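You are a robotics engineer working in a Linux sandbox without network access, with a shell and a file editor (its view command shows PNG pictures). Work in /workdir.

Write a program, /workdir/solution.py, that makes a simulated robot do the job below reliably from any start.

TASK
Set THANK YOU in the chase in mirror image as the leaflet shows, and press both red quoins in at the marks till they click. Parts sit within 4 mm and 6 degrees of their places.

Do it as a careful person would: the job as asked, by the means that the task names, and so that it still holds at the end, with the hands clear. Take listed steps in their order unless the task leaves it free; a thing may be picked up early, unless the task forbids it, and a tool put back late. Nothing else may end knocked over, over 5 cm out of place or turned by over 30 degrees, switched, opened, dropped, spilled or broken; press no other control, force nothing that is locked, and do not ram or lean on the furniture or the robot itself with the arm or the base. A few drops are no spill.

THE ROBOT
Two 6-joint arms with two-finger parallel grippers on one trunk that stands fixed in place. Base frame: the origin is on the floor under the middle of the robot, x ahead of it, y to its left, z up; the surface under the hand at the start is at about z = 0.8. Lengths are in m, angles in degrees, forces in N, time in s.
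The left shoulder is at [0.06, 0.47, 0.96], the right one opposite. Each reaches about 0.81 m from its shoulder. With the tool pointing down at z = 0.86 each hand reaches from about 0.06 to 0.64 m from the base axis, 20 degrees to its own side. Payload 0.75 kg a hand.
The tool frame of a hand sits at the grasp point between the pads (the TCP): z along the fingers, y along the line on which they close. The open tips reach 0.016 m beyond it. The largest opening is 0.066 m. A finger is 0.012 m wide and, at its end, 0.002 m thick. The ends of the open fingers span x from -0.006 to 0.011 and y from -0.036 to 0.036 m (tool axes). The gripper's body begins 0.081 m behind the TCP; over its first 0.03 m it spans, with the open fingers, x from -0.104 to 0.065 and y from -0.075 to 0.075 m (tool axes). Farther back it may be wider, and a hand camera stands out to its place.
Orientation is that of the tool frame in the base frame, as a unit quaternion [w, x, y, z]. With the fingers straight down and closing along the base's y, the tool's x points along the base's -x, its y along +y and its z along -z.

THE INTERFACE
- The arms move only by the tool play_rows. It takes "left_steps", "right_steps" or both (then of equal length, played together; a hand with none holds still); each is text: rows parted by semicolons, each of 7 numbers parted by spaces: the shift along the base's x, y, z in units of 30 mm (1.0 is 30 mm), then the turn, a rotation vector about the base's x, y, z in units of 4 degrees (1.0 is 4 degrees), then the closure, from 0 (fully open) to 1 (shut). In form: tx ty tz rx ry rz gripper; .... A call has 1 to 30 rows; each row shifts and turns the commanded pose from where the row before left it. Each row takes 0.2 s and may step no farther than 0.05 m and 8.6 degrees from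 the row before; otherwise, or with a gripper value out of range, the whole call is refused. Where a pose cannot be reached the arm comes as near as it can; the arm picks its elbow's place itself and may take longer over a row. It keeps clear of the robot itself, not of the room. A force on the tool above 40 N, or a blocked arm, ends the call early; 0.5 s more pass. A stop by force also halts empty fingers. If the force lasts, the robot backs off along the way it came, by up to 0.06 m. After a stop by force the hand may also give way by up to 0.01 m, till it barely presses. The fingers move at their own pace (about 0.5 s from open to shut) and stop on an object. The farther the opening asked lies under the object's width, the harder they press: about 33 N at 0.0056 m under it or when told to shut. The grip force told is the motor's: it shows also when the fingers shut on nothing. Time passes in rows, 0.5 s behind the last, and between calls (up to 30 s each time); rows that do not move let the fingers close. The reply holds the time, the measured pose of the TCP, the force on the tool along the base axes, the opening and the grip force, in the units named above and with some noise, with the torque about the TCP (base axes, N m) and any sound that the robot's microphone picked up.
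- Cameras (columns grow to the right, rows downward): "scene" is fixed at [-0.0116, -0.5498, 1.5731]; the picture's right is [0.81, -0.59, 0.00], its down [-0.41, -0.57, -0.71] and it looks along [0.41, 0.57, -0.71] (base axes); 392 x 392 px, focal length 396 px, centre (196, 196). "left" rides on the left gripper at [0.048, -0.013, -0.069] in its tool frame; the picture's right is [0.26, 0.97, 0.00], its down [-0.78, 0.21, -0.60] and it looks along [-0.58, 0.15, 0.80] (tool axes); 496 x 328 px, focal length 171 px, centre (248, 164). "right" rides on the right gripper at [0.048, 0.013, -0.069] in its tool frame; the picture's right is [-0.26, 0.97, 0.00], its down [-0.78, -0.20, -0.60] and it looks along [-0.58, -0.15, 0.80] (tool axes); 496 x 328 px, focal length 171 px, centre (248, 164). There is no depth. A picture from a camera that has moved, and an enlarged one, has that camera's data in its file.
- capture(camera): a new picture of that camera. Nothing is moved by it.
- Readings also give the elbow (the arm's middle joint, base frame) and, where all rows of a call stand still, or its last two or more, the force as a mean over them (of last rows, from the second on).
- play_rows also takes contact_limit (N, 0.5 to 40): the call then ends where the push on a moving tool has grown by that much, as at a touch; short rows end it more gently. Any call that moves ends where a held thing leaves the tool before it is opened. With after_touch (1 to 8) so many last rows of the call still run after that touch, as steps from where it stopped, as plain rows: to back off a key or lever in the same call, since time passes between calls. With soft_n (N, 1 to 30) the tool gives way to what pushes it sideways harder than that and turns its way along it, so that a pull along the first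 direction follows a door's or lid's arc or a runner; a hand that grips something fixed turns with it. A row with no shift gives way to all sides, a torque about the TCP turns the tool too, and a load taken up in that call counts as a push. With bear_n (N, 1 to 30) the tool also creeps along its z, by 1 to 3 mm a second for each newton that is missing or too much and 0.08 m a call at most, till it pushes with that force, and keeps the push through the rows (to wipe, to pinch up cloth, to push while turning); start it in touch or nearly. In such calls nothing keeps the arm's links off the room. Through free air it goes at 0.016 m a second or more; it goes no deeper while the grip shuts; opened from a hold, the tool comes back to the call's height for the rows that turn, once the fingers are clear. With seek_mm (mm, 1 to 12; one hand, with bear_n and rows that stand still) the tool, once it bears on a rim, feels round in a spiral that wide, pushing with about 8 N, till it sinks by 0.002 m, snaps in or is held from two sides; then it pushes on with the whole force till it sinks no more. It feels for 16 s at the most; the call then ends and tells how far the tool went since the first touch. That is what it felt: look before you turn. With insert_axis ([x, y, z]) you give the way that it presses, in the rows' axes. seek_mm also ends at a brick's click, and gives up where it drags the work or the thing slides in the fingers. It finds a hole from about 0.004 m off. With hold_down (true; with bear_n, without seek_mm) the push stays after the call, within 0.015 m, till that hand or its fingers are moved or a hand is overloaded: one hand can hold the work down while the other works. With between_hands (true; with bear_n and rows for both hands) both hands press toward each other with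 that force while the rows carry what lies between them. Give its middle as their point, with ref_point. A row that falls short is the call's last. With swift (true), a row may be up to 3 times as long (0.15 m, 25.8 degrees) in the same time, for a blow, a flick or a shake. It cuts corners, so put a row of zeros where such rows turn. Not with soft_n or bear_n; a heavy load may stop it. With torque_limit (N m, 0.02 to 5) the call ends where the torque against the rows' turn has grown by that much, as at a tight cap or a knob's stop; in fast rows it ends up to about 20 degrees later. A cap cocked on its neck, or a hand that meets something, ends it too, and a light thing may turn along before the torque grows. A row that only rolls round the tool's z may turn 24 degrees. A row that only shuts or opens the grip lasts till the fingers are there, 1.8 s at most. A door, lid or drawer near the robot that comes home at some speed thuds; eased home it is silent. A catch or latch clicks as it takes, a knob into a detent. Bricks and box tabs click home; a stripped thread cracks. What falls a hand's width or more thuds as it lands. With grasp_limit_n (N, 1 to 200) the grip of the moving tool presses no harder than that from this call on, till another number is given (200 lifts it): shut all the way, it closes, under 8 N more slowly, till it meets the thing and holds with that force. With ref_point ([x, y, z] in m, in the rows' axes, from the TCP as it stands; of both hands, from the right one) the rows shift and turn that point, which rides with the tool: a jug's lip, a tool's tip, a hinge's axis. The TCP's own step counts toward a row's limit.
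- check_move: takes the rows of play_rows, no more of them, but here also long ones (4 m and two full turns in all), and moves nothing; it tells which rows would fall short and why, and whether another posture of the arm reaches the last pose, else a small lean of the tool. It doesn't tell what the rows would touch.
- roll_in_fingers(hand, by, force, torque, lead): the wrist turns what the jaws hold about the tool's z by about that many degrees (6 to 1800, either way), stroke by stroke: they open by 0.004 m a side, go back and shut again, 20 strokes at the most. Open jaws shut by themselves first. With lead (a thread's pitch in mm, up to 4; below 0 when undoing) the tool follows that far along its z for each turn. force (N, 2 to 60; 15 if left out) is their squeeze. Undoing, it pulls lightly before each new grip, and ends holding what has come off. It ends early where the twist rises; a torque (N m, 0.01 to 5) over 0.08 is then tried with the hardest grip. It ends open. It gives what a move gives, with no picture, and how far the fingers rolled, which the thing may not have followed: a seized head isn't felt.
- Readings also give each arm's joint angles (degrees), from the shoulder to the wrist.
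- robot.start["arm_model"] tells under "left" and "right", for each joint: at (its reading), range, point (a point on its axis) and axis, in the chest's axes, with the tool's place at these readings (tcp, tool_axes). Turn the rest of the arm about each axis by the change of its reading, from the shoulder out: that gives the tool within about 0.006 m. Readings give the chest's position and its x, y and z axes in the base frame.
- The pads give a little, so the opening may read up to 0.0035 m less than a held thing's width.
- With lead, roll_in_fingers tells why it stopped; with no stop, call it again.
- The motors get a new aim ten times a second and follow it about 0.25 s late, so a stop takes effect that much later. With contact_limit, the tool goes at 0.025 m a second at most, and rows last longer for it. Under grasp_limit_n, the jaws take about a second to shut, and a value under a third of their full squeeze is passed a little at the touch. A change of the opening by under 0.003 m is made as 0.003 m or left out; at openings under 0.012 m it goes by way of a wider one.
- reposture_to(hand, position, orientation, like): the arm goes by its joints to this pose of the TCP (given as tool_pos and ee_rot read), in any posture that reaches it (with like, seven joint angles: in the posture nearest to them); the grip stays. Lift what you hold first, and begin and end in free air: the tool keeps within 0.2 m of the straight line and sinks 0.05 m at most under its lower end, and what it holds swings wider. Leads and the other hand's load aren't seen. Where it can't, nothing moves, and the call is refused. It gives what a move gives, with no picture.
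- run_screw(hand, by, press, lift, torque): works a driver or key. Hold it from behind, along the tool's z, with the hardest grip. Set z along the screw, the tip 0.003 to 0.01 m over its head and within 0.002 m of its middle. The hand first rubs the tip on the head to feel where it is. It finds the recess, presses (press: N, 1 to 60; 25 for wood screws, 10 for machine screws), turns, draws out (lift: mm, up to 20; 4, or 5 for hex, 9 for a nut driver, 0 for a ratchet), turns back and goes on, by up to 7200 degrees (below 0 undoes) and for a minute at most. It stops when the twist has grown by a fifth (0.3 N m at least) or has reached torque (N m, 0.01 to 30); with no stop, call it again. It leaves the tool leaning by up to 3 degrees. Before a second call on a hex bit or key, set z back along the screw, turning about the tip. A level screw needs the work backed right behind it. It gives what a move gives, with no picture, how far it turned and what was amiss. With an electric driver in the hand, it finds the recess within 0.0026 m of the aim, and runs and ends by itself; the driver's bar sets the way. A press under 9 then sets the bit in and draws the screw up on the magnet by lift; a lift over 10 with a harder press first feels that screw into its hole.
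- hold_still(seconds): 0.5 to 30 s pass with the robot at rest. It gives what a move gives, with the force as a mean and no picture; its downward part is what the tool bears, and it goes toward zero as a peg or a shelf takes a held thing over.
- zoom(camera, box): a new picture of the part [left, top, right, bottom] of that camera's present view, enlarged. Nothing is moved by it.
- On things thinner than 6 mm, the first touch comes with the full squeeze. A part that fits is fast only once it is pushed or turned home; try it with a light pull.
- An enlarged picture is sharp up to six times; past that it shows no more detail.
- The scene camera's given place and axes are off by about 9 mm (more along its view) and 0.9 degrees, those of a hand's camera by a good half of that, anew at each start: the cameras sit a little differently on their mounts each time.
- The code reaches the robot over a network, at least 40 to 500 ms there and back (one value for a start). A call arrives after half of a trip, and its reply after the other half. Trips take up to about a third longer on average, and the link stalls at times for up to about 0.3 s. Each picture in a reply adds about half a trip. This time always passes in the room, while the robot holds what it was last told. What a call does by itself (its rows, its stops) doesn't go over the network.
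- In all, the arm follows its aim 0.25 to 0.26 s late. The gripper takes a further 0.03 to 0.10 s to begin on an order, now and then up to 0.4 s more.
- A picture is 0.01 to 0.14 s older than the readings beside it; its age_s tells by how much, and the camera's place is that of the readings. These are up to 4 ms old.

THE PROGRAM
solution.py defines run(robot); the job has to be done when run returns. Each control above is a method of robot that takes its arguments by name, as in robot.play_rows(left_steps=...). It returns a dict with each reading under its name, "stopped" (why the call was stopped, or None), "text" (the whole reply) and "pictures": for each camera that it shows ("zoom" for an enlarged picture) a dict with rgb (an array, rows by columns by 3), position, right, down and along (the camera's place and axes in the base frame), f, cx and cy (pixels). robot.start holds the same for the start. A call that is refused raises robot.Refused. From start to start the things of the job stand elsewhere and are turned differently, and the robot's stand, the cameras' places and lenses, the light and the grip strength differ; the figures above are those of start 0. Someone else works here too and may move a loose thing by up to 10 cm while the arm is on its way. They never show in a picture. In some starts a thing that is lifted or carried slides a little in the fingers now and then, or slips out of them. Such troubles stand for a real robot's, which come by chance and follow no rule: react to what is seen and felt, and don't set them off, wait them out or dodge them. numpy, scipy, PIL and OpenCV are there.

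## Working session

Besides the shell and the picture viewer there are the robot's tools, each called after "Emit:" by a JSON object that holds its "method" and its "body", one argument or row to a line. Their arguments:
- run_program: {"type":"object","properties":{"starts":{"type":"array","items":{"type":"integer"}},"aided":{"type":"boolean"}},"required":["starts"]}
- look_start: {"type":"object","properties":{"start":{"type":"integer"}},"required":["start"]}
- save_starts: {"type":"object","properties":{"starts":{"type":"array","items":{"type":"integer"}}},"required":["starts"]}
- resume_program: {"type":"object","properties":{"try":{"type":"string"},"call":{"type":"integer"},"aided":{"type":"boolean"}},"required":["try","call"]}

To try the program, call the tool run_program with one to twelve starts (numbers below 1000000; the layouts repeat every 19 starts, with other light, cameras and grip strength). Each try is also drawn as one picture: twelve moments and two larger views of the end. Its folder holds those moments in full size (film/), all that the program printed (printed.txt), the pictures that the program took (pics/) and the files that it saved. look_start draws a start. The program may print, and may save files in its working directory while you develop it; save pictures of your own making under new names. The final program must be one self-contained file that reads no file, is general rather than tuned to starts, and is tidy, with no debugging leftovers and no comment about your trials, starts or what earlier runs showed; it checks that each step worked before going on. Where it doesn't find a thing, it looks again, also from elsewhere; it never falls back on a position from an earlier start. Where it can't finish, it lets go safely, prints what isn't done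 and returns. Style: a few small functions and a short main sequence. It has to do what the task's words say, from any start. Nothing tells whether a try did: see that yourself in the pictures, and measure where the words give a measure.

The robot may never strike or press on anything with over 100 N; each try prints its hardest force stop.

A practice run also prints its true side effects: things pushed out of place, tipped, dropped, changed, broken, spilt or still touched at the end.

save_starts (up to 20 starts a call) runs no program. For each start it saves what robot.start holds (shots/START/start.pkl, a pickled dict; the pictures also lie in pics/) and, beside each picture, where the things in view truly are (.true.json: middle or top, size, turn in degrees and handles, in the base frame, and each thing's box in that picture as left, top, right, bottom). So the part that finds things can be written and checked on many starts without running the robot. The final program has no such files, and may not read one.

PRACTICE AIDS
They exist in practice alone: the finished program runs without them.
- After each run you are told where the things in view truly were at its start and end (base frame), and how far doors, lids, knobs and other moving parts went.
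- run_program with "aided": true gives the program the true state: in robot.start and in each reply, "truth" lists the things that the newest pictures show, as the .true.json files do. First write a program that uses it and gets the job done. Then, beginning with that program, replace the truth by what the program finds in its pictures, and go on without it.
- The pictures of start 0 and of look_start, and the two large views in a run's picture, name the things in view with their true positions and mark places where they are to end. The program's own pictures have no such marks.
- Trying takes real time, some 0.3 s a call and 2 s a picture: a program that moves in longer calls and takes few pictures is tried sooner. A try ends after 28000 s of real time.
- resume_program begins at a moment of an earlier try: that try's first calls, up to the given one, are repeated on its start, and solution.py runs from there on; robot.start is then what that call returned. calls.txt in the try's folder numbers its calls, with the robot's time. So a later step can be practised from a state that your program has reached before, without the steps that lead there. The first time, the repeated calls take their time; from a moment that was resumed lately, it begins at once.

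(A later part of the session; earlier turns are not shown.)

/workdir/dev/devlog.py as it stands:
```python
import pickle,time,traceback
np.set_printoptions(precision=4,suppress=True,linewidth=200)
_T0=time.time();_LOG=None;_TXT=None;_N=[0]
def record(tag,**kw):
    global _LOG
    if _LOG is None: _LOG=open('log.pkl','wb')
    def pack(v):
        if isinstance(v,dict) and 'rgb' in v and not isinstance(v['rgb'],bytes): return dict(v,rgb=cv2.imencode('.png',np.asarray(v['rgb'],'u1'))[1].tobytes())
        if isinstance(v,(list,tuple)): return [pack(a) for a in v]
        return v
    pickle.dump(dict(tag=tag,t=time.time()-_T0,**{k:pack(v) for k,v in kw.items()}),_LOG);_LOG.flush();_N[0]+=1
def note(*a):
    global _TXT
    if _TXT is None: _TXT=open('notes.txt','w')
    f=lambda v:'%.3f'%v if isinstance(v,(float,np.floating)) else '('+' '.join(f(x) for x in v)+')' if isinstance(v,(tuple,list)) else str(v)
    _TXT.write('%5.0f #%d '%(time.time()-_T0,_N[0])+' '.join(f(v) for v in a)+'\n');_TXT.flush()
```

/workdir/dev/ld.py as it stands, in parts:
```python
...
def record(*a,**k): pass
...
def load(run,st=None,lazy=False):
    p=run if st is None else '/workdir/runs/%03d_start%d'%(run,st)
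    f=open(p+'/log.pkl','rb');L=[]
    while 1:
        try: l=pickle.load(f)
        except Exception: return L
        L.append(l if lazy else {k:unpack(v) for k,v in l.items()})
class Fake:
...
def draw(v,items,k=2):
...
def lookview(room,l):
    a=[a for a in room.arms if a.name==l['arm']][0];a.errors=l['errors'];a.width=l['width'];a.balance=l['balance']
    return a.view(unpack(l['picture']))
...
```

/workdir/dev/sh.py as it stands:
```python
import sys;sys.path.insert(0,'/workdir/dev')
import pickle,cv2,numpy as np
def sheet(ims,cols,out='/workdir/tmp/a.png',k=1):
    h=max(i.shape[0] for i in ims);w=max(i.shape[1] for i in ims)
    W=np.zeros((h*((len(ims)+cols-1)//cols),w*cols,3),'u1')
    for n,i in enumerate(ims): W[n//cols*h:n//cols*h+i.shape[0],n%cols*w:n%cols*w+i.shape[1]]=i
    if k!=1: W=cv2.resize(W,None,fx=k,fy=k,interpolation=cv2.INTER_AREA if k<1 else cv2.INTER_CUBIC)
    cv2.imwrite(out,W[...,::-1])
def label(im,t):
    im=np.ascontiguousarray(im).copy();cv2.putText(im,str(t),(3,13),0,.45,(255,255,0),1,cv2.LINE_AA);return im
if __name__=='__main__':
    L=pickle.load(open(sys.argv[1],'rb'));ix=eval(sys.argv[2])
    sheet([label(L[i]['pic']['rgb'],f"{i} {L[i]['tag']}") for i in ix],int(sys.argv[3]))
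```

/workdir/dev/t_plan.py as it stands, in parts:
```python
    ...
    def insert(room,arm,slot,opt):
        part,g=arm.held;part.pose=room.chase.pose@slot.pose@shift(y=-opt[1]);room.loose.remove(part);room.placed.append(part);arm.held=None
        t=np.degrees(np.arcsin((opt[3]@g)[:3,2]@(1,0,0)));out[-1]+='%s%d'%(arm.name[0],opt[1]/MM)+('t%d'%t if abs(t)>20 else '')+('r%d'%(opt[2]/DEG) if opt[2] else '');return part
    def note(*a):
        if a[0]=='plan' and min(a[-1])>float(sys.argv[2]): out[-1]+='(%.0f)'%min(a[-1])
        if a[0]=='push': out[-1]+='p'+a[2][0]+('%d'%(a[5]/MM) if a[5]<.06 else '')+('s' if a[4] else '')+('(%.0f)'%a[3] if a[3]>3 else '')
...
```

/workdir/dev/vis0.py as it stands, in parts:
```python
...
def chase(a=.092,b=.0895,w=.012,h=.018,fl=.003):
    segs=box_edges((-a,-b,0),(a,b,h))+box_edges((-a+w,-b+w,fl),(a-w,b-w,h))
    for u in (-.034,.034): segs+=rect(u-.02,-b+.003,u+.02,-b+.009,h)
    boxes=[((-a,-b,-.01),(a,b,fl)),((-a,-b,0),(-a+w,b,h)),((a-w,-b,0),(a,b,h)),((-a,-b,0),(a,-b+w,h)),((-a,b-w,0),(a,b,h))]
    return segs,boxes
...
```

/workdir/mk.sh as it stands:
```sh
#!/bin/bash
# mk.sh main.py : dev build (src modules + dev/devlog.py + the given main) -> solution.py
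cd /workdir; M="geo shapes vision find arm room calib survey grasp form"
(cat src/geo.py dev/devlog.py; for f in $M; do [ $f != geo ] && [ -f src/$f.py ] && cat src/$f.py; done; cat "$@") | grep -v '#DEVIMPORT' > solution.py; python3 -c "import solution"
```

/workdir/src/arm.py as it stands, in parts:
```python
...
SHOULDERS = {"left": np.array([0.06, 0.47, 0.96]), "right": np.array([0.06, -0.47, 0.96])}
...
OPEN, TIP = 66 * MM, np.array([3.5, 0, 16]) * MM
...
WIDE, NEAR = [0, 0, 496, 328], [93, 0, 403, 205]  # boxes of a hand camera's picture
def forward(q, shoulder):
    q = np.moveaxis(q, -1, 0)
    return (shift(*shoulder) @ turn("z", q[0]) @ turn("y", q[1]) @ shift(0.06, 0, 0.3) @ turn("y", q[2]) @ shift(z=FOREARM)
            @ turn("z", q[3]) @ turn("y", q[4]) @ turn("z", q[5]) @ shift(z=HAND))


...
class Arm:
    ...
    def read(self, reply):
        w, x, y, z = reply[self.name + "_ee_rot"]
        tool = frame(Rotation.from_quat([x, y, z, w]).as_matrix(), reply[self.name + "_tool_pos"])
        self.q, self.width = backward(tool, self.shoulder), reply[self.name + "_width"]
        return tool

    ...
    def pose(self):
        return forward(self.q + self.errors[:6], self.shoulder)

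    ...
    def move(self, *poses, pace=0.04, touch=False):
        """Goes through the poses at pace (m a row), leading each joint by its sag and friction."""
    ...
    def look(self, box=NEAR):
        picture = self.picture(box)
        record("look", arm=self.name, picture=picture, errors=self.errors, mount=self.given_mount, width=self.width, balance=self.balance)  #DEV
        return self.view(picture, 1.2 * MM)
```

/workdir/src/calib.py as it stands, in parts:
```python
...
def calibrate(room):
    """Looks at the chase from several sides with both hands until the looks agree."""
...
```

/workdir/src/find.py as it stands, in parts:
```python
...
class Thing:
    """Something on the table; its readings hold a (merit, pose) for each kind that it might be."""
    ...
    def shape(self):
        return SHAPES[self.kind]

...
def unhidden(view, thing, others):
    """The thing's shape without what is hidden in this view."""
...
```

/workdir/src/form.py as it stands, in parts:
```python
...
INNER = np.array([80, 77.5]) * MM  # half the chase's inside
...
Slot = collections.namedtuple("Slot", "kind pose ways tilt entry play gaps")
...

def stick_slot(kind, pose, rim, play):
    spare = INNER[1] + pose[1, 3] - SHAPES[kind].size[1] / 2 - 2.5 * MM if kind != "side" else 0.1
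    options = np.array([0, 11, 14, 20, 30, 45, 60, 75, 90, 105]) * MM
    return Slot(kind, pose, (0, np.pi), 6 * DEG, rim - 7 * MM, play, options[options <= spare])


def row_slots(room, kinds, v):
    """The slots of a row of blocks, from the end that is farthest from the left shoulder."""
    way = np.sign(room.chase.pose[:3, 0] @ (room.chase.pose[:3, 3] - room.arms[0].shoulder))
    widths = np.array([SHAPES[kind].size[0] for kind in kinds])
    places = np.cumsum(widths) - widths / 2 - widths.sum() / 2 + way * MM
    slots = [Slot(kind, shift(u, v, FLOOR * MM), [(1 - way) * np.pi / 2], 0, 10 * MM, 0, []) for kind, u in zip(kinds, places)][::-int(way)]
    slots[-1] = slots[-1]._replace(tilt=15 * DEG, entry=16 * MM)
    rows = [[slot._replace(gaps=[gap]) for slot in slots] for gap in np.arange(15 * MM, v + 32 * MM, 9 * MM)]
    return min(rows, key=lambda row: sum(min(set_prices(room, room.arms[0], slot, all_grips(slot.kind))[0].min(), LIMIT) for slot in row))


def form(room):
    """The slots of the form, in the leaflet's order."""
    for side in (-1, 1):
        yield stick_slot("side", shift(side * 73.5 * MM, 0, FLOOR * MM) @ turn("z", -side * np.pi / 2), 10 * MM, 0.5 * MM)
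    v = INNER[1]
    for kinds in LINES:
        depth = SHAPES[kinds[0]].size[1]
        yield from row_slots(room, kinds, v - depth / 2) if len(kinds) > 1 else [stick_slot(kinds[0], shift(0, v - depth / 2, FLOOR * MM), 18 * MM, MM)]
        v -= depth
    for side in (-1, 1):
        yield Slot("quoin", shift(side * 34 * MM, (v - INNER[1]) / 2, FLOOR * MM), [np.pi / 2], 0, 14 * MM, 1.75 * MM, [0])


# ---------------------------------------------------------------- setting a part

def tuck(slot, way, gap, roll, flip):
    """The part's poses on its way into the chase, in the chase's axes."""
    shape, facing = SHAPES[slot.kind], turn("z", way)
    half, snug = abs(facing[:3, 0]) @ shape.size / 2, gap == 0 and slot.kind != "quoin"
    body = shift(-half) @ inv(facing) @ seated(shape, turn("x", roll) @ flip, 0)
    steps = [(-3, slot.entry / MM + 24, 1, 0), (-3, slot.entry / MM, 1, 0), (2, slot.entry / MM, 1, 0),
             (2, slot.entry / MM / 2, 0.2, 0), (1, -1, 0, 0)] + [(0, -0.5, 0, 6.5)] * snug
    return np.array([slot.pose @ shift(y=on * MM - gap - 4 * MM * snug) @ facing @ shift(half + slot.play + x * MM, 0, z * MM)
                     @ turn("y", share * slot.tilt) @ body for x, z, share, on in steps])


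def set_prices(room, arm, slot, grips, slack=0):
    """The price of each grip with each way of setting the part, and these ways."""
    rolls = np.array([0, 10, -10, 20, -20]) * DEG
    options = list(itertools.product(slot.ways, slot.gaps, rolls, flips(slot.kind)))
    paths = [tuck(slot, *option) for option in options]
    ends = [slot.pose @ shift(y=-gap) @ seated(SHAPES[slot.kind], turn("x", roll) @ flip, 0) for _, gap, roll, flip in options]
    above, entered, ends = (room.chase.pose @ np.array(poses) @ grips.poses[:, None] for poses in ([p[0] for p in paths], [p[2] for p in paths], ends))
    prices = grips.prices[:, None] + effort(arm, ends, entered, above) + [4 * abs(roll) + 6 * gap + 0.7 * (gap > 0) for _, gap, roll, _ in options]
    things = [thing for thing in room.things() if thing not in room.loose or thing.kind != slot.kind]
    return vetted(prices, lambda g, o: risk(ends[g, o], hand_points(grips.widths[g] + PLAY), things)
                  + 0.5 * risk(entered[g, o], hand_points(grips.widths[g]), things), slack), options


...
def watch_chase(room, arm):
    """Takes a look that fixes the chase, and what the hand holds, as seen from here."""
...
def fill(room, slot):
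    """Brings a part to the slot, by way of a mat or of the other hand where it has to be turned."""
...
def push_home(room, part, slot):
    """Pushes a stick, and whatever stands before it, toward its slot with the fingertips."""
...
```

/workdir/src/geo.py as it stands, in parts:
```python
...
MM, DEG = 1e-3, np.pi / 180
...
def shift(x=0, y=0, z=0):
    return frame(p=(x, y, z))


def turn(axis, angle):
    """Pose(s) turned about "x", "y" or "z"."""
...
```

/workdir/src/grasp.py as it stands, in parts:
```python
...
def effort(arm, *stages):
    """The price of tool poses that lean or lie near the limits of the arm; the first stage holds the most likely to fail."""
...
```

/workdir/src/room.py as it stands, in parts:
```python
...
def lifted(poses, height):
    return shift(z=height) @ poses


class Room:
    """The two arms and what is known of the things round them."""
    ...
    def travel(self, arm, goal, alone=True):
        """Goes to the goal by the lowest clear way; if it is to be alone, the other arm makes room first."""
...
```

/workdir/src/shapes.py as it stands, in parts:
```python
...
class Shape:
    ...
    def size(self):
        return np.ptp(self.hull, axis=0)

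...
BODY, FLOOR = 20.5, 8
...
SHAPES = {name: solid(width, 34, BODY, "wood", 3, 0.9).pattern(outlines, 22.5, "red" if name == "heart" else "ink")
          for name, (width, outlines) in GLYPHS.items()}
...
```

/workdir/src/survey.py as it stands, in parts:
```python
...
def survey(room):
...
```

```bash
cd /workdir; sed -i 's/gap == 0 and slot.kind != "quoin"/int(gap == 0 and slot.kind != "quoin")/' src/form.py; wc -l src/*.py | tail -1; time python3 dev/t_plan.py "[2,3]" 3 2>&1 | tail -20
```

```text
 1515 total
2 11s si:r90t22pr si:r11pl bo:r45t-22pl sp:r45t-22pl T:l15 H:l15 A:l15 N:l15 K:l15 sp:r45pl he:l15 Y:l15 O:l15t22 U:l15 he:l15 sp:(4)r30pr0 bo:r14pl bl:r11pl qu:(5)l0r-20 qu:(6)l0r-20
3 11s si:l11pl si:r11pl bo:r20t-22pl sp:r20t-22pl T:l15 H:l15t22 A:l15 N:l15 K:l15 sp:r45pl he:l15 Y:l15 O:l15 U:l15 he:l15 sp:r30pr0 bo:r14pl bl:r14pl qu:l0 qu:l0
real	0m12.060s
user	0m22.276s
sys	0m0.716s
```

```bash
cd /workdir; sed -i 's/4 \* abs(roll) + 6 \* gap/4 * abs(roll) + 12 * gap/' src/form.py; time python3 dev/t_plan.py "range(19)" 4 2>&1 | sort -n | tail -20
```

```text
0 14s si:l11pl si:r11t-22pl bo:r105t-22pl sp:r60t-37pl T:l15 H:l15 A:l15 N:l15 K:l15 sp:r60t-22pl he:l15t22 Y:l15 O:l15 U:l15 he:l15t-29 sp:r30t-22pl0 bo:Hl14pl bl:r11pl qu:l0 qu:l0
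1 9s si:r75t22pr0 si:r11pl0 bo:r90t-22pr0 sp:r75t-22pr0 T:l33t45 H:l33t37 A:l33t29 N:l33t22 K:l33t30 sp:r60pr he:l24t37 Y:(5)(4)Sl24t29 O:l24t22 U:l24 he:l24t22 sp:r30r20pr0 bo:r20pr0 bl:r11pr qu:l0 qu:l0
2 9s si:r90t22pr si:r11pl bo:r20t-29pl sp:l20t29pl T:l15 H:l15 A:l15 N:l15 K:l15 sp:r45pl he:l15 Y:l15 O:l15t22 U:l15 he:l15 sp:r30pr0 bo:r14pl bl:r11pl qu:(5)l0r-20 qu:(6)l0r-20
3 9s si:l11pl si:r11pl bo:r11t-22pl sp:r20t-22pl T:l15 H:l15t22 A:l15 N:l15 K:l15 sp:r45pl he:l15 Y:l15 O:l15 U:l15 he:l15 sp:r30pr0 bo:r14pl bl:r11pl qu:l0 qu:l0
4 18s si:r90t-29pl0 si:r11t22pl30 bo:r11t-22pl0 sp:r20t-29pl0 K:(6)l69t-37r10 N:l69t-22r10 A:l69t-29 H:l69t-22 T:l69t-30 sp:r0t-22r-10 he:(6)(5)l24t-22r20 U:(8)(8)S(5)(4)l24r20 O:(5)l24r20 Y:(8)(7)S(4)l24r20 he:(5)l24r20 sp:FAIL bo:(4)Hl20t-22pl0 bl:(5)(5)Hl11pl(3) qu:FAIL qu:FAIL
5 8s si:l11t22pl si:r11pl bo:r45t-29pl sp:r60t-22pl T:l15 H:l15 A:l15 N:l15 K:l15 sp:r45pl he:l15 Y:l15 O:l15 U:Sl15 he:(6)(5)Sl15 sp:r30pl0 bo:FAIL bl:r11pl qu:l0 qu:l0
6 42s si:l11pl si:Hl11pl bo:l11t-37pl sp:l20t-29pl K:l15 N:l15 A:l15t-45r10 H:l15 T:l15 sp:Hl45t-22pl30 he:l15 U:l15t-37 O:l15 Y:l15 he:l15 sp:Hl30pl bo:(4)Sl20t-29pl bl:(5)(5)Hl11pl qu:(7)(4)Sl0 qu:FAIL
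7 7s si:r90t22pr0 si:r11pl0 bo:r105t-22pl0 sp:r105pl0 T:l60t37 H:l60t37 A:(4)(4)Sl60t29 N:l60t22 K:l60t30 sp:(5)r75r10pr0 he:l24t29r10 Y:l24t45 O:l24t29 U:l24t22 he:l24r10 sp:(7)r30r20pr0 bo:r20pr0 bl:r11pl(3) qu:l0 qu:(7)l0r-20
8 38s si:r14pl si:r11pr0 bo:r0 sp:r20pl K:l24t-37 N:l24t-29 A:l24t-22 H:l24t-22 T:l24r20 sp:r45r-10pl he:l24r10 U:(5)(4)Sl24t-22 O:l24 Y:l24 he:(13)(6)Sl24 sp:(7)(7)Hl30r20pl0 bo:r20t-22r-10pl bl:(5)(5)Hl11pl qu:l0 qu:l0
9 12s si:r60pr si:r11pl bo:r11pl sp:r20pl T:l15t22 H:l15 A:l15 N:l15t29 K:l15 sp:r45pl he:l15 Y:l15 O:l15 U:l15 he:l15 sp:(6)Hl30pl0 bo:r14pr bl:r14pr qu:l0 qu:(4)l0r-20
10 8s si:r60pr si:r11pl bo:r11t-22pl sp:r20pl T:l15t22 H:l15 A:l15 N:l15 K:l15 sp:r45pl he:l15 Y:l15 O:l15 U:l15 he:l15 sp:r30pr0 bo:r14pr bl:r14pr qu:l0 qu:l0
11 17s si:l14t37pl si:r11t-37pl bo:r105t-45pl sp:r105t-37pl T:l15t22 H:l15 A:(4)l15t-22r20 N:l15 K:l15 sp:r75t-30pl0 he:l15 Y:l15 O:Sl15 U:l15 he:l15 sp:Hl30pl0 bo:r20t-37pl bl:(4)r11t-22r10pl qu:l0 qu:FAIL
12 11s si:r90t29pr0 si:r11pl0 bo:r105t-22pr0 sp:r105t-22pr0 T:l69t22r20 H:l69t29r10 A:(4)l69t22r10 N:l69t29 K:(5)l69r20 sp:r0t-22r10 he:(6)(5)l24t22r20 Y:(7)(4)l24r20 O:(4)l24r20 U:l24r20 he:(5)l24r20 sp:r30r20pl0 bo:r20pr0 bl:r11pl(3) qu:l0 qu:l0r-10
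13 12s si:r90r10pr0(3) si:(5)(4)Hl14t-37pl0 bo:r105t-22pl sp:r75t-29pl T:(5)l60t22r10 H:l60t37 A:(5)l60t37 N:l60t22 K:l60r10 sp:r75pl0 he:l24r20 Y:l24t29 O:l24t22 U:l24t22 he:l24r20 sp:r30r20pl0 bo:r20pr0 bl:r11pl qu:l0 qu:(9)l0r-20
14 11s si:r90t29pr0 si:r11pl0 bo:r105t-22pl sp:r75t-29pl T:(6)(5)Sl42t37 H:l42t29 A:(4)l42t37 N:l42t22 K:l42r10 sp:r60t-22pl he:l24t29 Y:FAIL O:l24t22 U:l24 he:l24 sp:r30r20pl0 bo:Hl14pl bl:r11pl qu:(6)l0r-20 qu:FAIL
15 11s si:r20pr si:r11pr bo:r11pr sp:r20pr T:l33t29r10 H:l33t22r10 A:l33t22 N:l33t22 K:r33r10 sp:r60pr he:l24t29 Y:l24t29 O:l24t22 U:l24 he:(13)(6)Sl24 sp:r30r10pr0 bo:r14pr bl:r14pr qu:l0 qu:l0
16 8s si:r90t22pl si:r11pl bo:r60t-22pl sp:r30t-29pl T:l15t22 H:l15 A:(6)Sl15 N:l15 K:l15 sp:r45pl he:l15 Y:l15 O:l15 U:l15 he:l15 sp:r30pl0 bo:r20pl bl:r11pl qu:l0 qu:l0r-20
17 16s si:r90t22r10pr0(4) si:r11t-22pl0 bo:r105r10pl0 sp:r105t-29pl0 T:l69t37r10 H:l69t37r10 A:(5)(5)Sl69t37 N:l69t29 K:(6)(6)Sl69t22r10 sp:r0t-37r10 he:(6)(5)l24t22r20 Y:(5)(5)l24r20 O:(5)l24r20 U:(4)l24r20 he:(4)l24r20 sp:r30r20pl0 bo:Hl20t22pl0 bl:r11pl(3) qu:l0r-10 qu:l0r-20
18 11s si:r11pr si:r11pr bo:r0 sp:r20pr T:Sl24t29 H:l24t22 A:(5)Sl24 N:l24 K:l24t22 sp:r45pr he:l15t22 Y:l15 O:l15 U:l15 he:l15 sp:r30pr0 bo:r14pr bl:r14pr qu:l0 qu:l0
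real	2m57.396s
user	5m29.927s
sys	0m15.272s
```

```bash
cd /workdir; python3 - <<'E'
def sub(f,a,b):
    s=open(f).read();assert s.count(a)==1,(f,a,s.count(a));open(f,'w').write(s.replace(a,b))
sub('src/form.py','''def stick_slot(kind, pose, rim, play):
    spare = INNER[1] + pose[1, 3] - SHAPES[kind].size[1] / 2 - 2.5 * MM if kind != "side" else 0.1
    options = np.array([0, 11, 14, 20, 30, 45, 60, 75, 90, 105]) * MM
    return Slot(kind, pose, (0, np.pi), 6 * DEG, rim - 7 * MM, play, options[options <= spare])
''','''def staging(room, v, depth, behind, step):
    """How far short of v a line may be set down: clear of the lines before it, and with room behind it."""
    rear = min([(inv(room.chase.pose) @ part.pose)[1, 3] - part.shape.size[1] / 2 for part in room.placed[2:]] + [INNER[1]])
    return np.arange(v - depth / 2 + INNER[1] - behind, v + depth / 2 - rear + 8 * MM, -step)


def stick_slot(kind, pose, rim, play, options):
    return Slot(kind, pose, (0, np.pi), 6 * DEG, rim - 7 * MM, play, options)
''')
sub('src/form.py','''for gap in np.arange(15 * MM, v + 32 * MM, 9 * MM)]''','''for gap in staging(room, v, 34 * MM, 28 * MM, 6 * MM)]''')
sub('src/form.py','''turn("z", -side * np.pi / 2), 10 * MM, 0.5 * MM)''','''turn("z", -side * np.pi / 2), 10 * MM, 0.5 * MM,
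                         np.array([0, 11, 20, 40, 60, 90]) * MM)''')
sub('src/form.py','''        depth = SHAPES[kinds[0]].size[1]
        yield from row_slots(room, kinds, v - depth / 2) if len(kinds) > 1 else [stick_slot(kinds[0], shift(0, v - depth / 2, FLOOR * MM), 18 * MM, MM)]
        v -= depth
''','''        depth = SHAPES[kinds[0]].size[1]
        v -= depth
        if len(kinds) > 1:
            yield from row_slots(room, kinds, v + depth / 2)
        else:
            options = np.r_[staging(room, v + depth / 2, depth, 4 * MM, 3 * MM if v < -0.03 else 6 * MM), [0] * (len(room.placed) == 2)]
            yield stick_slot(kinds[0], shift(0, v + depth / 2, FLOOR * MM), 18 * MM, MM, options)
''')
E
cat > dev/m2.py <<'E'
def press_test(room,part):
    arm=room.arms[0];arm.opening=0
    T=[shift(0,0,34.3*MM)@turn('z',y*DEG)@turn('y',np.pi+t*DEG)@shift(*-TIP) for y in range(0,360,30) for t in (0,10,-10,20,-20)]
    P=part.pose@np.array(T);P=P[np.argmin(effort(arm,P,lifted(P,.03)))];off=inv(room.chase.pose)@P
    room.travel(arm,lifted(P,.03));watch_chase(room,arm);P=room.chase.pose@off
    arm.move(lifted(P,.008),lifted(P,-.001),pace=.008,touch=True)
    for n in (8,16,30):
        r=arm.robot.play_rows(left_steps=';'.join(['0 0 0 0 0 0 1']*15),bear_n=n);arm.aim=arm.read(r)
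        note('press',n,(inv(P)@arm.pose)[:3,3]/MM,r['stopped'],[l for l in r['text'].split('\n') if not l.startswith(('right','chest'))]);arm.look(WIDE)
        if 'click' in r['text']: break
    arm.moves=0;arm.move(lifted(arm.pose,.04));arm.look(WIDE)
def run(robot):
    room=Room(robot)
    record('start',start={k:v for k,v in robot.start.items() if k!='pictures'},pics=[robot.start['pictures'][h] for h in SHOULDERS])
    try:
        calibrate(room)
        note('cal',room.chase.pose[:3,3],[a.errors for a in room.arms]);record('cal',chase=room.chase.pose)
        survey(room)
        for slot in form(room):
            note('=====',slot.kind,len(room.placed))
            part=fill(room,slot)
            if part.shape.size[0]>.1 and norm((inv(room.chase.pose@slot.pose)@part.pose)[:3,3])>MM: push_home(room,part,slot)
        for part in room.placed[-2:]: press_test(room,part)
    except Exception as e: note(traceback.format_exc());print('error',e)
    print(len(room.placed),round(time.time()-_T0))
E
python3 dev/t_plan.py "[3,17]" 4; ./mk.sh dev/m2.py
```

```text
3 12s si:l11pl si:r11pl bo:r11t-22pl sp:r19t-22pl T:l15 H:l15t22 A:l15 N:l15 K:l15 sp:r35pl he:l13 Y:l13 O:l13 U:l13 he:l13 sp:r30pr0 bo:r14pl bl:r7r10pl qu:l0 qu:l0
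17 25s si:r90t22r10pr0(4) si:r11t-22pl0 bo:r126r10pl0s(3) sp:r122t-22pl0(4) T:l70t37r10 H:l70t37 A:(5)(5)Sl70t37 N:l70t29 K:(6)(6)Sl70t22r10 sp:(6)(6)r83pl0(4) he:l25t37r10 Y:l25t29r10 O:l25t37 U:l25r10 he:l25t22r10 sp:(4)r36pr0(4) bo:Hl17t22pl0 bl:r10pl(3) qu:l0r-10 qu:l0r-20
```

Emit:
{"method": "run_program", "body": {
  "starts": [22,29,35]
}}

```text
start 22: the program ran to its end; ended at 295 s after 102 calls; force stops 0; side effects: type border0 is still touched; picture: runs/017_start22/film.png
truly, at the start (base frame, m): printing chase middle [0.388, 0.067, 0.809], turned -91.0 degrees; letter t block middle [0.496, 0.455, 0.819], turned 169.0 degrees; letter h block middle [0.497, 0.394, 0.816], turned 160.0 degrees; letter a block middle [0.378, 0.533, 0.817], turned 58.0 degrees; letter n block middle [0.456, 0.512, 0.82], turned -19.0 degrees; letter k block middle [0.455, 0.336, 0.82], turned -139.0 degrees; heart block middle [0.324, 0.219, 0.82], turned -119.0 degrees; letter y block middle [0.266, 0.328, 0.817], turned -71.0 degrees; letter o block middle [0.38, 0.292, 0.82], turned -64.0 degrees; letter u block middle [0.377, 0.377, 0.82], turned 77.0 degrees; heart block middle [0.358, 0.474, 0.82], turned -75.0 degrees; long side stick middle [0.283, -0.144, 0.817], turned -92.0 degrees; long side stick middle [0.367, -0.274, 0.817], turned -5.0 degrees; diamond border middle [0.377, -0.154, 0.82], turned -5.0 degrees; diamond border middle [0.36, -0.353, 0.82], turned -5.0 degrees; pale spacer stick middle [0.38, -0.114, 0.817], turned -5.0 degrees
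truly, at the end (base frame, m): printing chase middle [0.388, 0.067, 0.809], turned -91.0 degrees; letter t block middle [0.496, 0.455, 0.819], turned 169.0 degrees; letter h block middle [0.497, 0.394, 0.816], turned 160.0 degrees; letter a block middle [0.378, 0.533, 0.817], turned 58.0 degrees; letter n block middle [0.456, 0.512, 0.82], turned -19.0 degrees; letter k block middle [0.455, 0.336, 0.82], turned -139.0 degrees; heart block middle [0.324, 0.219, 0.82], turned -119.0 degrees; letter y block middle [0.266, 0.328, 0.817], turned -71.0 degrees; letter o block middle [0.38, 0.292, 0.82], turned -64.0 degrees; letter u block middle [0.377, 0.377, 0.82], turned 77.0 degrees; heart block middle [0.358, 0.474, 0.82], turned -75.0 degrees; long side stick middle [0.395, 0.127, 0.82], turned -3.0 degrees; long side stick middle [0.388, -0.006, 0.817], turned 179.0 degrees; diamond border middle [0.448, 0.065, 0.861], turned -89.0 degrees; diamond border middle [0.36, -0.353, 0.82], turned -5.0 degrees; pale spacer stick middle [0.38, -0.114, 0.817], turned -5.0 degrees
error the border part is not in the fingers
2 383

start 29: the program ran to its end; ended at 824 s after 340 calls; force stops 0; side effects: type border1 is still touched; picture: runs/017_start29/film.png
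truly, at the start (base frame, m): printing chase middle [0.406, 0.025, 0.809], turned -89.0 degrees; letter t block middle [0.388, 0.478, 0.817], turned -9.0 degrees; letter h block middle [0.385, 0.408, 0.82], turned 54.0 degrees; letter a block middle [0.442, 0.456, 0.82], turned -7.0 degrees; letter n block middle [0.33, 0.156, 0.82], turned 24.0 degrees; letter k block middle [0.326, 0.483, 0.816], turned 126.0 degrees; heart block middle [0.524, 0.241, 0.82], turned 43.0 degrees; letter y block middle [0.349, 0.319, 0.82], turned -14.0 degrees; letter o block middle [0.443, 0.208, 0.82], turned 5.0 degrees; letter u block middle [0.48, 0.336, 0.82], turned 117.0 degrees; heart block middle [0.365, 0.239, 0.82], turned 143.0 degrees; long side stick middle [0.424, -0.143, 0.817], turned 1.0 degrees; long side stick middle [0.426, -0.342, 0.817], turned 1.0 degrees; diamond border middle [0.425, -0.223, 0.82], turned 1.0 degrees; diamond border middle [0.427, -0.422, 0.82], turned 1.0 degrees; pale spacer stick middle [0.424, -0.183, 0.817], turned 1.0 degrees
truly, at the end (base frame, m): printing chase middle [0.406, 0.024, 0.809], turned -89.0 degrees; letter t block middle [0.437, -0.029, 0.82], turned -89.0 degrees; letter h block middle [0.437, -0.004, 0.82], turned 91.0 degrees; letter a block middle [0.436, 0.023, 0.82], turned -89.0 degrees; letter n block middle [0.436, 0.051, 0.82], turned -89.0 degrees; letter k block middle [0.436, 0.077, 0.82], turned -89.0 degrees; heart block middle [0.383, 0.077, 0.82], turned -89.0 degrees; letter y block middle [0.393, -0.003, 0.82], turned -89.0 degrees; letter o block middle [0.385, 0.024, 0.82], turned 91.0 degrees; letter u block middle [0.392, 0.051, 0.82], turned -89.0 degrees; long side stick middle [0.406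, 0.098, 0.817], turned 1.0 degrees; long side stick middle [0.407, -0.049, 0.817], turned -179.0 degrees; diamond border middle [0.478, 0.025, 0.82], turned 91.0 degrees; diamond border middle [0.349, 0.025, 0.862], turned -89.0 degrees; pale spacer stick middle [0.462, 0.025, 0.813], turned 91.0 degrees; pale spacer stick middle [0.358, 0.025, 0.813], turned -89.0 degrees
error the border part did not go in
16 989

start 35: the program ran to its end; ended at 263 s after 111 calls; force stops 0; side effects: type border0 is still touched; picture: runs/017_start35/film.png
truly, at the start (base frame, m): printing chase middle [0.439, 0.051, 0.809], turned -90.0 degrees; letter t block middle [0.452, 0.376, 0.82], turned 38.0 degrees; letter h block middle [0.41, 0.288, 0.82], turned 150.0 degrees; letter a block middle [0.588, 0.229, 0.812], turned 154.0 degrees; letter n block middle [0.404, 0.204, 0.817], turned 126.0 degrees; letter k block middle [0.455, 0.516, 0.82], turned -46.0 degrees; letter y block middle [0.483, 0.222, 0.82], turned -40.0 degrees; letter o block middle [0.529, 0.39, 0.82], turned -34.0 degrees; letter u block middle [0.395, 0.529, 0.82], turned 82.0 degrees; heart block middle [0.391, 0.353, 0.82], turned 163.0 degrees; long side stick middle [0.5, -0.11, 0.817], turned -174.0 degrees; long side stick middle [0.484, -0.306, 0.817], turned 4.0 degrees; diamond border middle [0.475, -0.187, 0.82], turned 4.0 degrees; diamond border middle [0.49, -0.386, 0.82], turned 4.0 degrees; pale spacer stick middle [0.381, -0.161, 0.817], turned -90.0 degrees; pale spacer stick middle [0.481, -0.267, 0.817], turned 4.0 degrees
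truly, at the end (base frame, m): printing chase middle [0.439, 0.051, 0.809], turned -90.0 degrees; letter t block middle [0.452, 0.376, 0.82], turned 38.0 degrees; letter h block middle [0.41, 0.288, 0.82], turned 150.0 degrees; letter a block middle [0.588, 0.229, 0.812], turned 154.0 degrees; letter n block middle [0.404, 0.204, 0.817], turned 126.0 degrees; letter k block middle [0.455, 0.516, 0.82], turned -46.0 degrees; heart block middle [0.462, 0.451, 0.82], turned -36.0 degrees; letter y block middle [0.483, 0.222, 0.82], turned -40.0 degrees; letter o block middle [0.529, 0.39, 0.82], turned -34.0 degrees; letter u block middle [0.395, 0.529, 0.82], turned 82.0 degrees; heart block middle [0.391, 0.353, 0.82], turned 163.0 degrees; long side stick middle [0.439, 0.122, 0.814], turned 180.0 degrees; long side stick middle [0.438, -0.022, 0.817], turned 0.0 degrees; diamond border middle [0.458, 0.049, 0.864], turned 89.0 degrees; diamond border middle [0.49, -0.386, 0.82], turned 4.0 degrees; pale spacer stick middle [0.381, -0.16, 0.817], turned -90.0 degrees
error the border part is not in the fingers
2 367
```

```bash
cd /workdir; grep -v -e travel -e ' chase \[' runs/017_start29/notes.txt | cut -c1-170 | sed -n '4,75p'
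```

```text
   92 #17 misfit [1.4338 1.3376 1.0266 0.5046 0.7054 0.8826 0.7406 0.5121 0.5989 0.6879 0.5097 0.5836 0.3486 0.4647]
   92 #17 cal [0.4102 0.0215 0.8   ] ([ 0.0222 -0.0072 -0.0005 -0.0624 -0.0098  0.0143 -0.0024  0.0006 -0.0098  0.0022 -0.0045 -0.0022] [-0.0066 -0.0078  0.0118  0.0005 -
  131 #30 mat [ 0.428  -0.2858  0.7992] (0.560 -0.068 351.622)
  132 #30 leaflet [ 0.1559 -0.272   0.0012] -90.118 62.032 (0.649 0.658 139.360)
  141 #30 gather missing () unsure ()
  141 #30 gather missing () unsure ()
  141 #30 gather missing () unsure ()
  141 #30 gather missing () unsure ()
  188 #47 mat [0.4348 0.3076 0.8001] (0.463 0.519 456.716)
  202 #47 gather missing () unsure ()
  202 #47 gather missing () unsure ()
  202 #47 gather missing () unsure ()
  202 #47 gather missing () unsure ()
  202 #47 ===== side 0
  202 #47 plan side right insert (1.860 4.635 1.808)
  230 #50 track side [ 0.2725  0.4942 -0.2629  0.6213 -0.9191  0.0896] (0.629 0.754 43.145)
  235 #52 clasp side 14.500 [ 0.2069  0.0515  1.1601 -0.2665 -0.0325 -0.0135]
  239 #54 track side [-0.4114  0.6111 -0.1955  0.3976 -0.2311 -0.3002] (0.549 0.637 29.635)
  239 #55 plan side right insert (1.600)
  245 #57 track side [ 0.217   0.0519  0.3099 -0.2148 -0.4231 -0.0306] (0.600 0.657 29.959)
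  255 #61 track side [-0.2621  0.0707 -0.2179  0.1297  0.8319  0.0051] (0.608 0.646 29.839)
  255 #63 inserted side (3.142 0.060 0.000) [1.2226 0.4571 4.9448] [ 1.0231 -0.2296  4.1113  0.3579  0.5898 -0.0873]
  261 #66 track side [-0.0737 -1.7033 -0.2086 -7.0761 -0.0543 -0.616 ] (0.567 0.732 49.027)
  261 #67 placed side [-11.7967  -0.0737   7.7914  -5.5062  -5.5914  89.2595] 0.567
  261 #67 push side right 1.113 0 0.066 [ 0.      0.5878 -0.809 ] [-0.      0.809   0.5878] 0.662
  286 #75 track side [ 0.0882  0.69   -0.099   1.2914  0.2386  0.0034] (0.653 0.745 70.908)
  286 #76 placed side [-74.19     0.0882   7.901    0.8269   1.2017  89.9991] 0.653
  286 #76 ===== side 1
  286 #76 plan side right insert (0.854)
  292 #78 track side [-1.0534  0.4809 -0.0571  1.6531 -1.1458 -0.2124] (0.687 0.828 59.753)
  297 #80 clasp side 14.500 [ 0.4634 -1.5694 -0.15    0.1649  0.0581 -0.3076]
  303 #82 track side [-0.1776  0.1275 -1.2598  0.5957  1.3133 -0.2976] (0.619 0.810 35.379)
  303 #83 plan side right insert (0.835)
  315 #85 track side [-0.2865  0.3835  1.0204 -0.1457  0.4508  0.2382] (0.553 0.550 35.733)
  327 #89 track side [-0.3428 -0.1227  0.3391  0.0387  0.4906  0.0744] (0.584 0.571 35.427)
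  327 #91 inserted side (0 0.011 0.000) [2.4683 2.0202 3.8706] [ 2.3165 -1.4694  3.4157 -0.1695  0.3247 -0.4092]
  333 #94 track side [ 0.2018  1.4328  0.0055 -0.8007  0.0221 -0.4151] (0.591 0.646 49.709)
  333 #95 placed side [ 63.9328  -0.2018   8.0055  -0.6121   0.6469 -90.4135] 0.591
  333 #95 push side left 0.929 0 0.066 [ 0.      0.4067 -0.9135] [-0.      0.9135  0.4067] 0.432
  355 #104 track side [ 0.1368 -0.0011  0.4401 -0.664  -0.2667  0.0073] (0.635 0.820 73.498)
  355 #105 placed side [ 73.4989  -0.1368   8.4401  -0.7309   0.312  -89.9914] 0.635
  355 #105 ===== border 2
  356 #105 plan border right insert (1.305 1.420)
  363 #108 track border [ 0.3937  0.8465 -0.5005  0.3933 -0.3637 -0.6385] (0.355 0.304 125.795)
  366 #110 clasp border 14.500 [-0.074  -0.3835  0.0469  0.1948  0.11    0.1902]
  370 #112 track border [-0.0936 -1.1971 -1.344   0.4932 -1.4372  1.165 ] (0.305 -0.011 59.316)
  370 #113 plan border right insert (1.164)
  377 #115 track border [-1.2923 -0.3393  0.7345 -0.1823  0.4903  0.297 ] (0.293 0.099 58.661)
  386 #119 track border [-0.2161  0.0805  1.9158 -0.2051  1.4036  0.5964] (0.274 0.103 48.901)
  386 #121 inserted border (0 0.012 0.000) [2.1197 1.9471 5.1142] [-1.9954 -1.0075  3.2924 -0.4818  1.532   0.8215]
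  391 #123 track border [ 1.3689 -0.3598  0.4372 -0.1256 -0.3023 -0.3476] (0.299 0.098 56.958)
  399 #127 track border [-0.0032  0.0475  0.021  -0.3556 -0.0871  0.0198] (0.293 0.095 50.899)
  399 #129 inserted border (0 0.012 0.000) [0.2622 1.2391 3.8084] [-0.1641 -0.953   3.5302 -0.5103 -0.1923  0.2472]
  404 #132 track border [ 0.5292  0.9814 -0.2089  0.4538  0.4318 -1.6444] (0.352 0.307 86.205)
  404 #133 placed border [ 0.5292 59.9814  7.7911  0.4538  0.4318 -1.6444] 0.352
  404 #133 push border left 0.947 0 0.066 [ 0.      0.309  -0.9511] [-0.      0.9511  0.309 ] 0.329
  420 #142 track border [ 0.6926  0.3736  0.8148  1.3301 -0.2859  0.2282] (0.623 0.445 155.150)
  420 #143 placed border [ 0.6926 71.3736  8.8148  1.3301 -0.2859  0.2282] 0.623
  420 #143 ===== spacer 3
  421 #143 plan spacer right insert (1.306 1.306 1.273)
  428 #146 track spacer [ 0.3323 -1.4893 -0.6436 -2.4662  0.0904  0.0243] (0.644 0.688 51.192)
  431 #148 clasp spacer 11.900 [ 1.5243 -0.9426  0.695   0.0076  0.1403 -0.2222]
  434 #150 track spacer [ 0.4127 -0.0967  0.4536 -0.1797  1.0679 -0.5082] (0.366 0.317 14.631)
  434 #151 plan spacer right insert (1.252)
  440 #153 track spacer [-0.084  -0.1243  0.8575  0.3213 -0.3081  0.1636] (0.455 0.262 14.097)
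  449 #157 track spacer [-0.1286 -0.1779  0.7166  0.2045 -0.7916 -0.2985] (0.433 0.361 8.771)
  449 #159 inserted spacer (0 0.020 0.000) [0.1801 2.8254 3.8508] [ 0.1495  2.5101  2.966   0.0128 -0.767  -0.2736]
  453 #162 track spacer [ 0.6806 -0.9432 -0.1676  3.6087  0.3373  0.2012] (0.535 0.763 30.629)
  453 #163 placed spacer [ 0.6806 38.5568  7.8324  3.6087  0.3373  0.2012] 0.535
  453 #163 push spacer left 0.853 0 0.066 [ 0.      0.309  -0.9511] [-0.      0.9511  0.309 ] 0.329
  470 #172 track spacer [ 1.4533 -0.7431  0.0354  2.2623 -0.2784 -0.9195] (0.236 0.386 36.725)
  470 #173 placed spacer [ 1.4533 58.7569  8.0354  2.2623 -0.2784 -0.9195] 0.236
```

View /workdir/runs/017_start29/film.png

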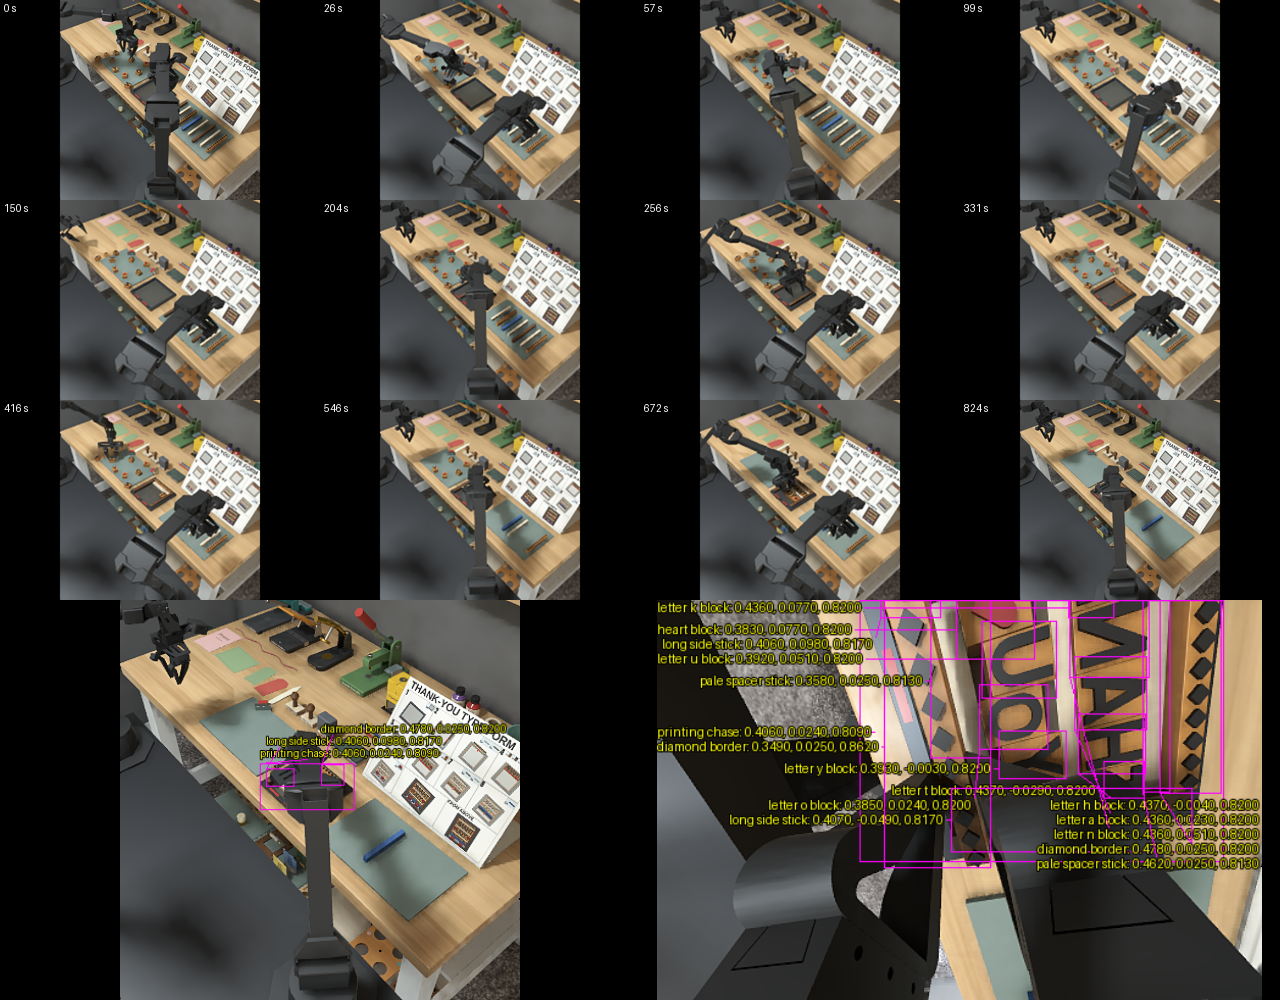

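```bash
cd /workdir; cat > dev/v.py <<'E'
# v.py run start cols k idx... : the look at or before each record number, with the tracks that follow it
from ld import *
L=load(int(sys.argv[1]),int(sys.argv[2]),lazy=True);room=Room(Fake(L[0]));ims=[];k=float(sys.argv[4])
for a in sys.argv[5:]:
    plain=a.endswith('p');i=min(int(a.rstrip('p')),len(L)-1)
    while L[i]['tag']!='look': i-=1
    v=lookview(room,L[i]);items=[];j=i+1;txt=f'#{i} {L[i]["arm"][0]}'
    v.rgb=np.uint8(255*(v.rgb/255)**.75)
    while j<len(L) and L[j]['tag']=='track':
        t=L[j];th=Thing(t['kind'],t['pose']);items.append((unhidden(v,th,[Thing(*o) for o in t['others']]),t['pose'],(0,255,255) if t['kind']!='chase' else (0,255,0)));txt+=' %s %.2f'%(t['kind'],t['support'][0]);j+=1
    v.rgb[v.free==0]//=np.uint8((1,1,2))
    ims.append(label(draw(v,[] if plain else items,k),txt))
sheet(ims,int(sys.argv[3]))
E
cat > tmp/v.py <<'E'
import sys;sys.path.insert(0,'dev')
from ld import *
for st in (29,22,35):
    L=load(17,st,lazy=True)
    for i,l in enumerate(L):
        if l['tag']=='pushed': print(st,i,'push',(l['pose']-l['goal'])[:3,3]/MM,l['goal'][:3,2])
        if l['tag']=='move' and l['touch'] and l['rows']>20 and st==29:
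            s=SHOULDERS[l['arm']];print(st,i,l['arm'][0],l['rows'],(forward(l['q'],s)-forward(l['goal'],s))[:3,3]/MM,'dq',(l['q']-l['goal'])/DEG,'step',l['step']/DEG)
E
python3 tmp/v.py; python3 dev/v.py 17 29 3 1 54 66 112 123 150 162 172 700 1000
```

```text
29 71 push [ 3.42 -3.14  0.28] [-0.00  0.59 -0.81]
29 100 push [ 6.25  5.13 -0.24] [ 0.01 -0.40 -0.91]
29 117 r 21 [-1.12  1.46  1.94] dq [ 0.16 -0.08 -0.22  0.01  0.29  0.15] step [ 0.43  1.19 -1.26 -1.37  0.52  1.17]
29 125 r 21 [-1.01  0.36  3.99] dq [ 0.03 -0.36 -0.09  0.12  0.52 -0.18] step [ 0.43  1.21 -1.29 -1.35  0.57  1.14]
29 138 push [-4.37 -3.21 -0.05] [ 0.31  0.01 -0.95]
29 155 r 21 [-2.24  0.85  2.44] dq [ 0.19 -0.39  0.27  0.05  0.12 -0.12] step [ 0.41  1.31 -1.39 -1.17  0.73  0.98]
29 168 push [-0.94 -2.60  8.40] [ 0.30  0.01 -0.95]
29 260 l 27 [ 2.23  0.22  2.20] dq [ 0.11 -0.04 -0.39  0.29  0.26 -0.17] step [ 0.99 -0.60  3.64 -3.39 -4.71  3.28]
29 280 r 21 [ 0.55 -0.13  0.48] dq [-0.01  0.16 -0.42 -0.15  0.44  0.01] step [ 0.37  1.52 -1.56 -0.88  0.92  0.73]
29 293 push [-11.04  -6.42  -0.30] [ 0.21  0.01 -0.98]
29 385 l 27 [ 2.06  1.42  0.77] dq [ 0.29 -0.03 -0.10 -0.03  0.14 -0.03] step [ 0.97 -0.70  3.70 -2.76 -5.05  2.71]
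29 405 r 22 [-0.66  0.86  2.39] dq [ 0.10 -0.15 -0.19  0.00  0.25 -0.02] step [ 0.33  1.63 -1.65 -0.80  0.96  0.68]
29 417 push [-0.98  0.53  3.68] [ 0.21  0.00 -0.98]
29 433 r 22 [  0.60   2.52  11.15] dq [ 0.12 -1.12 -0.09 -0.09  0.13  0.20] step [ 0.34  1.51 -1.45 -0.86  0.88  0.74]
29 441 r 22 [  0.93   2.93  11.69] dq [ 0.07 -1.02 -0.38  0.03  0.38  0.23] step [ 0.35  1.49 -1.41 -0.90  0.85  0.78]
29 449 r 22 [  0.03   2.68  10.64] dq [ 0.15 -1.06 -0.09 -0.02  0.15  0.16] step [ 0.35  1.47 -1.38 -0.92  0.83  0.81]
29 457 r 21 [  0.42   3.28  10.77] dq [ 0.13 -0.92 -0.38  0.06  0.32 -0.02] step [ 0.35  1.45 -1.35 -0.95  0.81  0.85]
22 91 push [ 2.49  4.21 -2.00] [-0.00 -0.22 -0.98]
35 76 push [-1.98 -4.07  3.58] [ 0.00 -0.31 -0.95]
35 106 push [ 4.72  3.34 -0.37] [-0.00 -0.31 -0.95]
```

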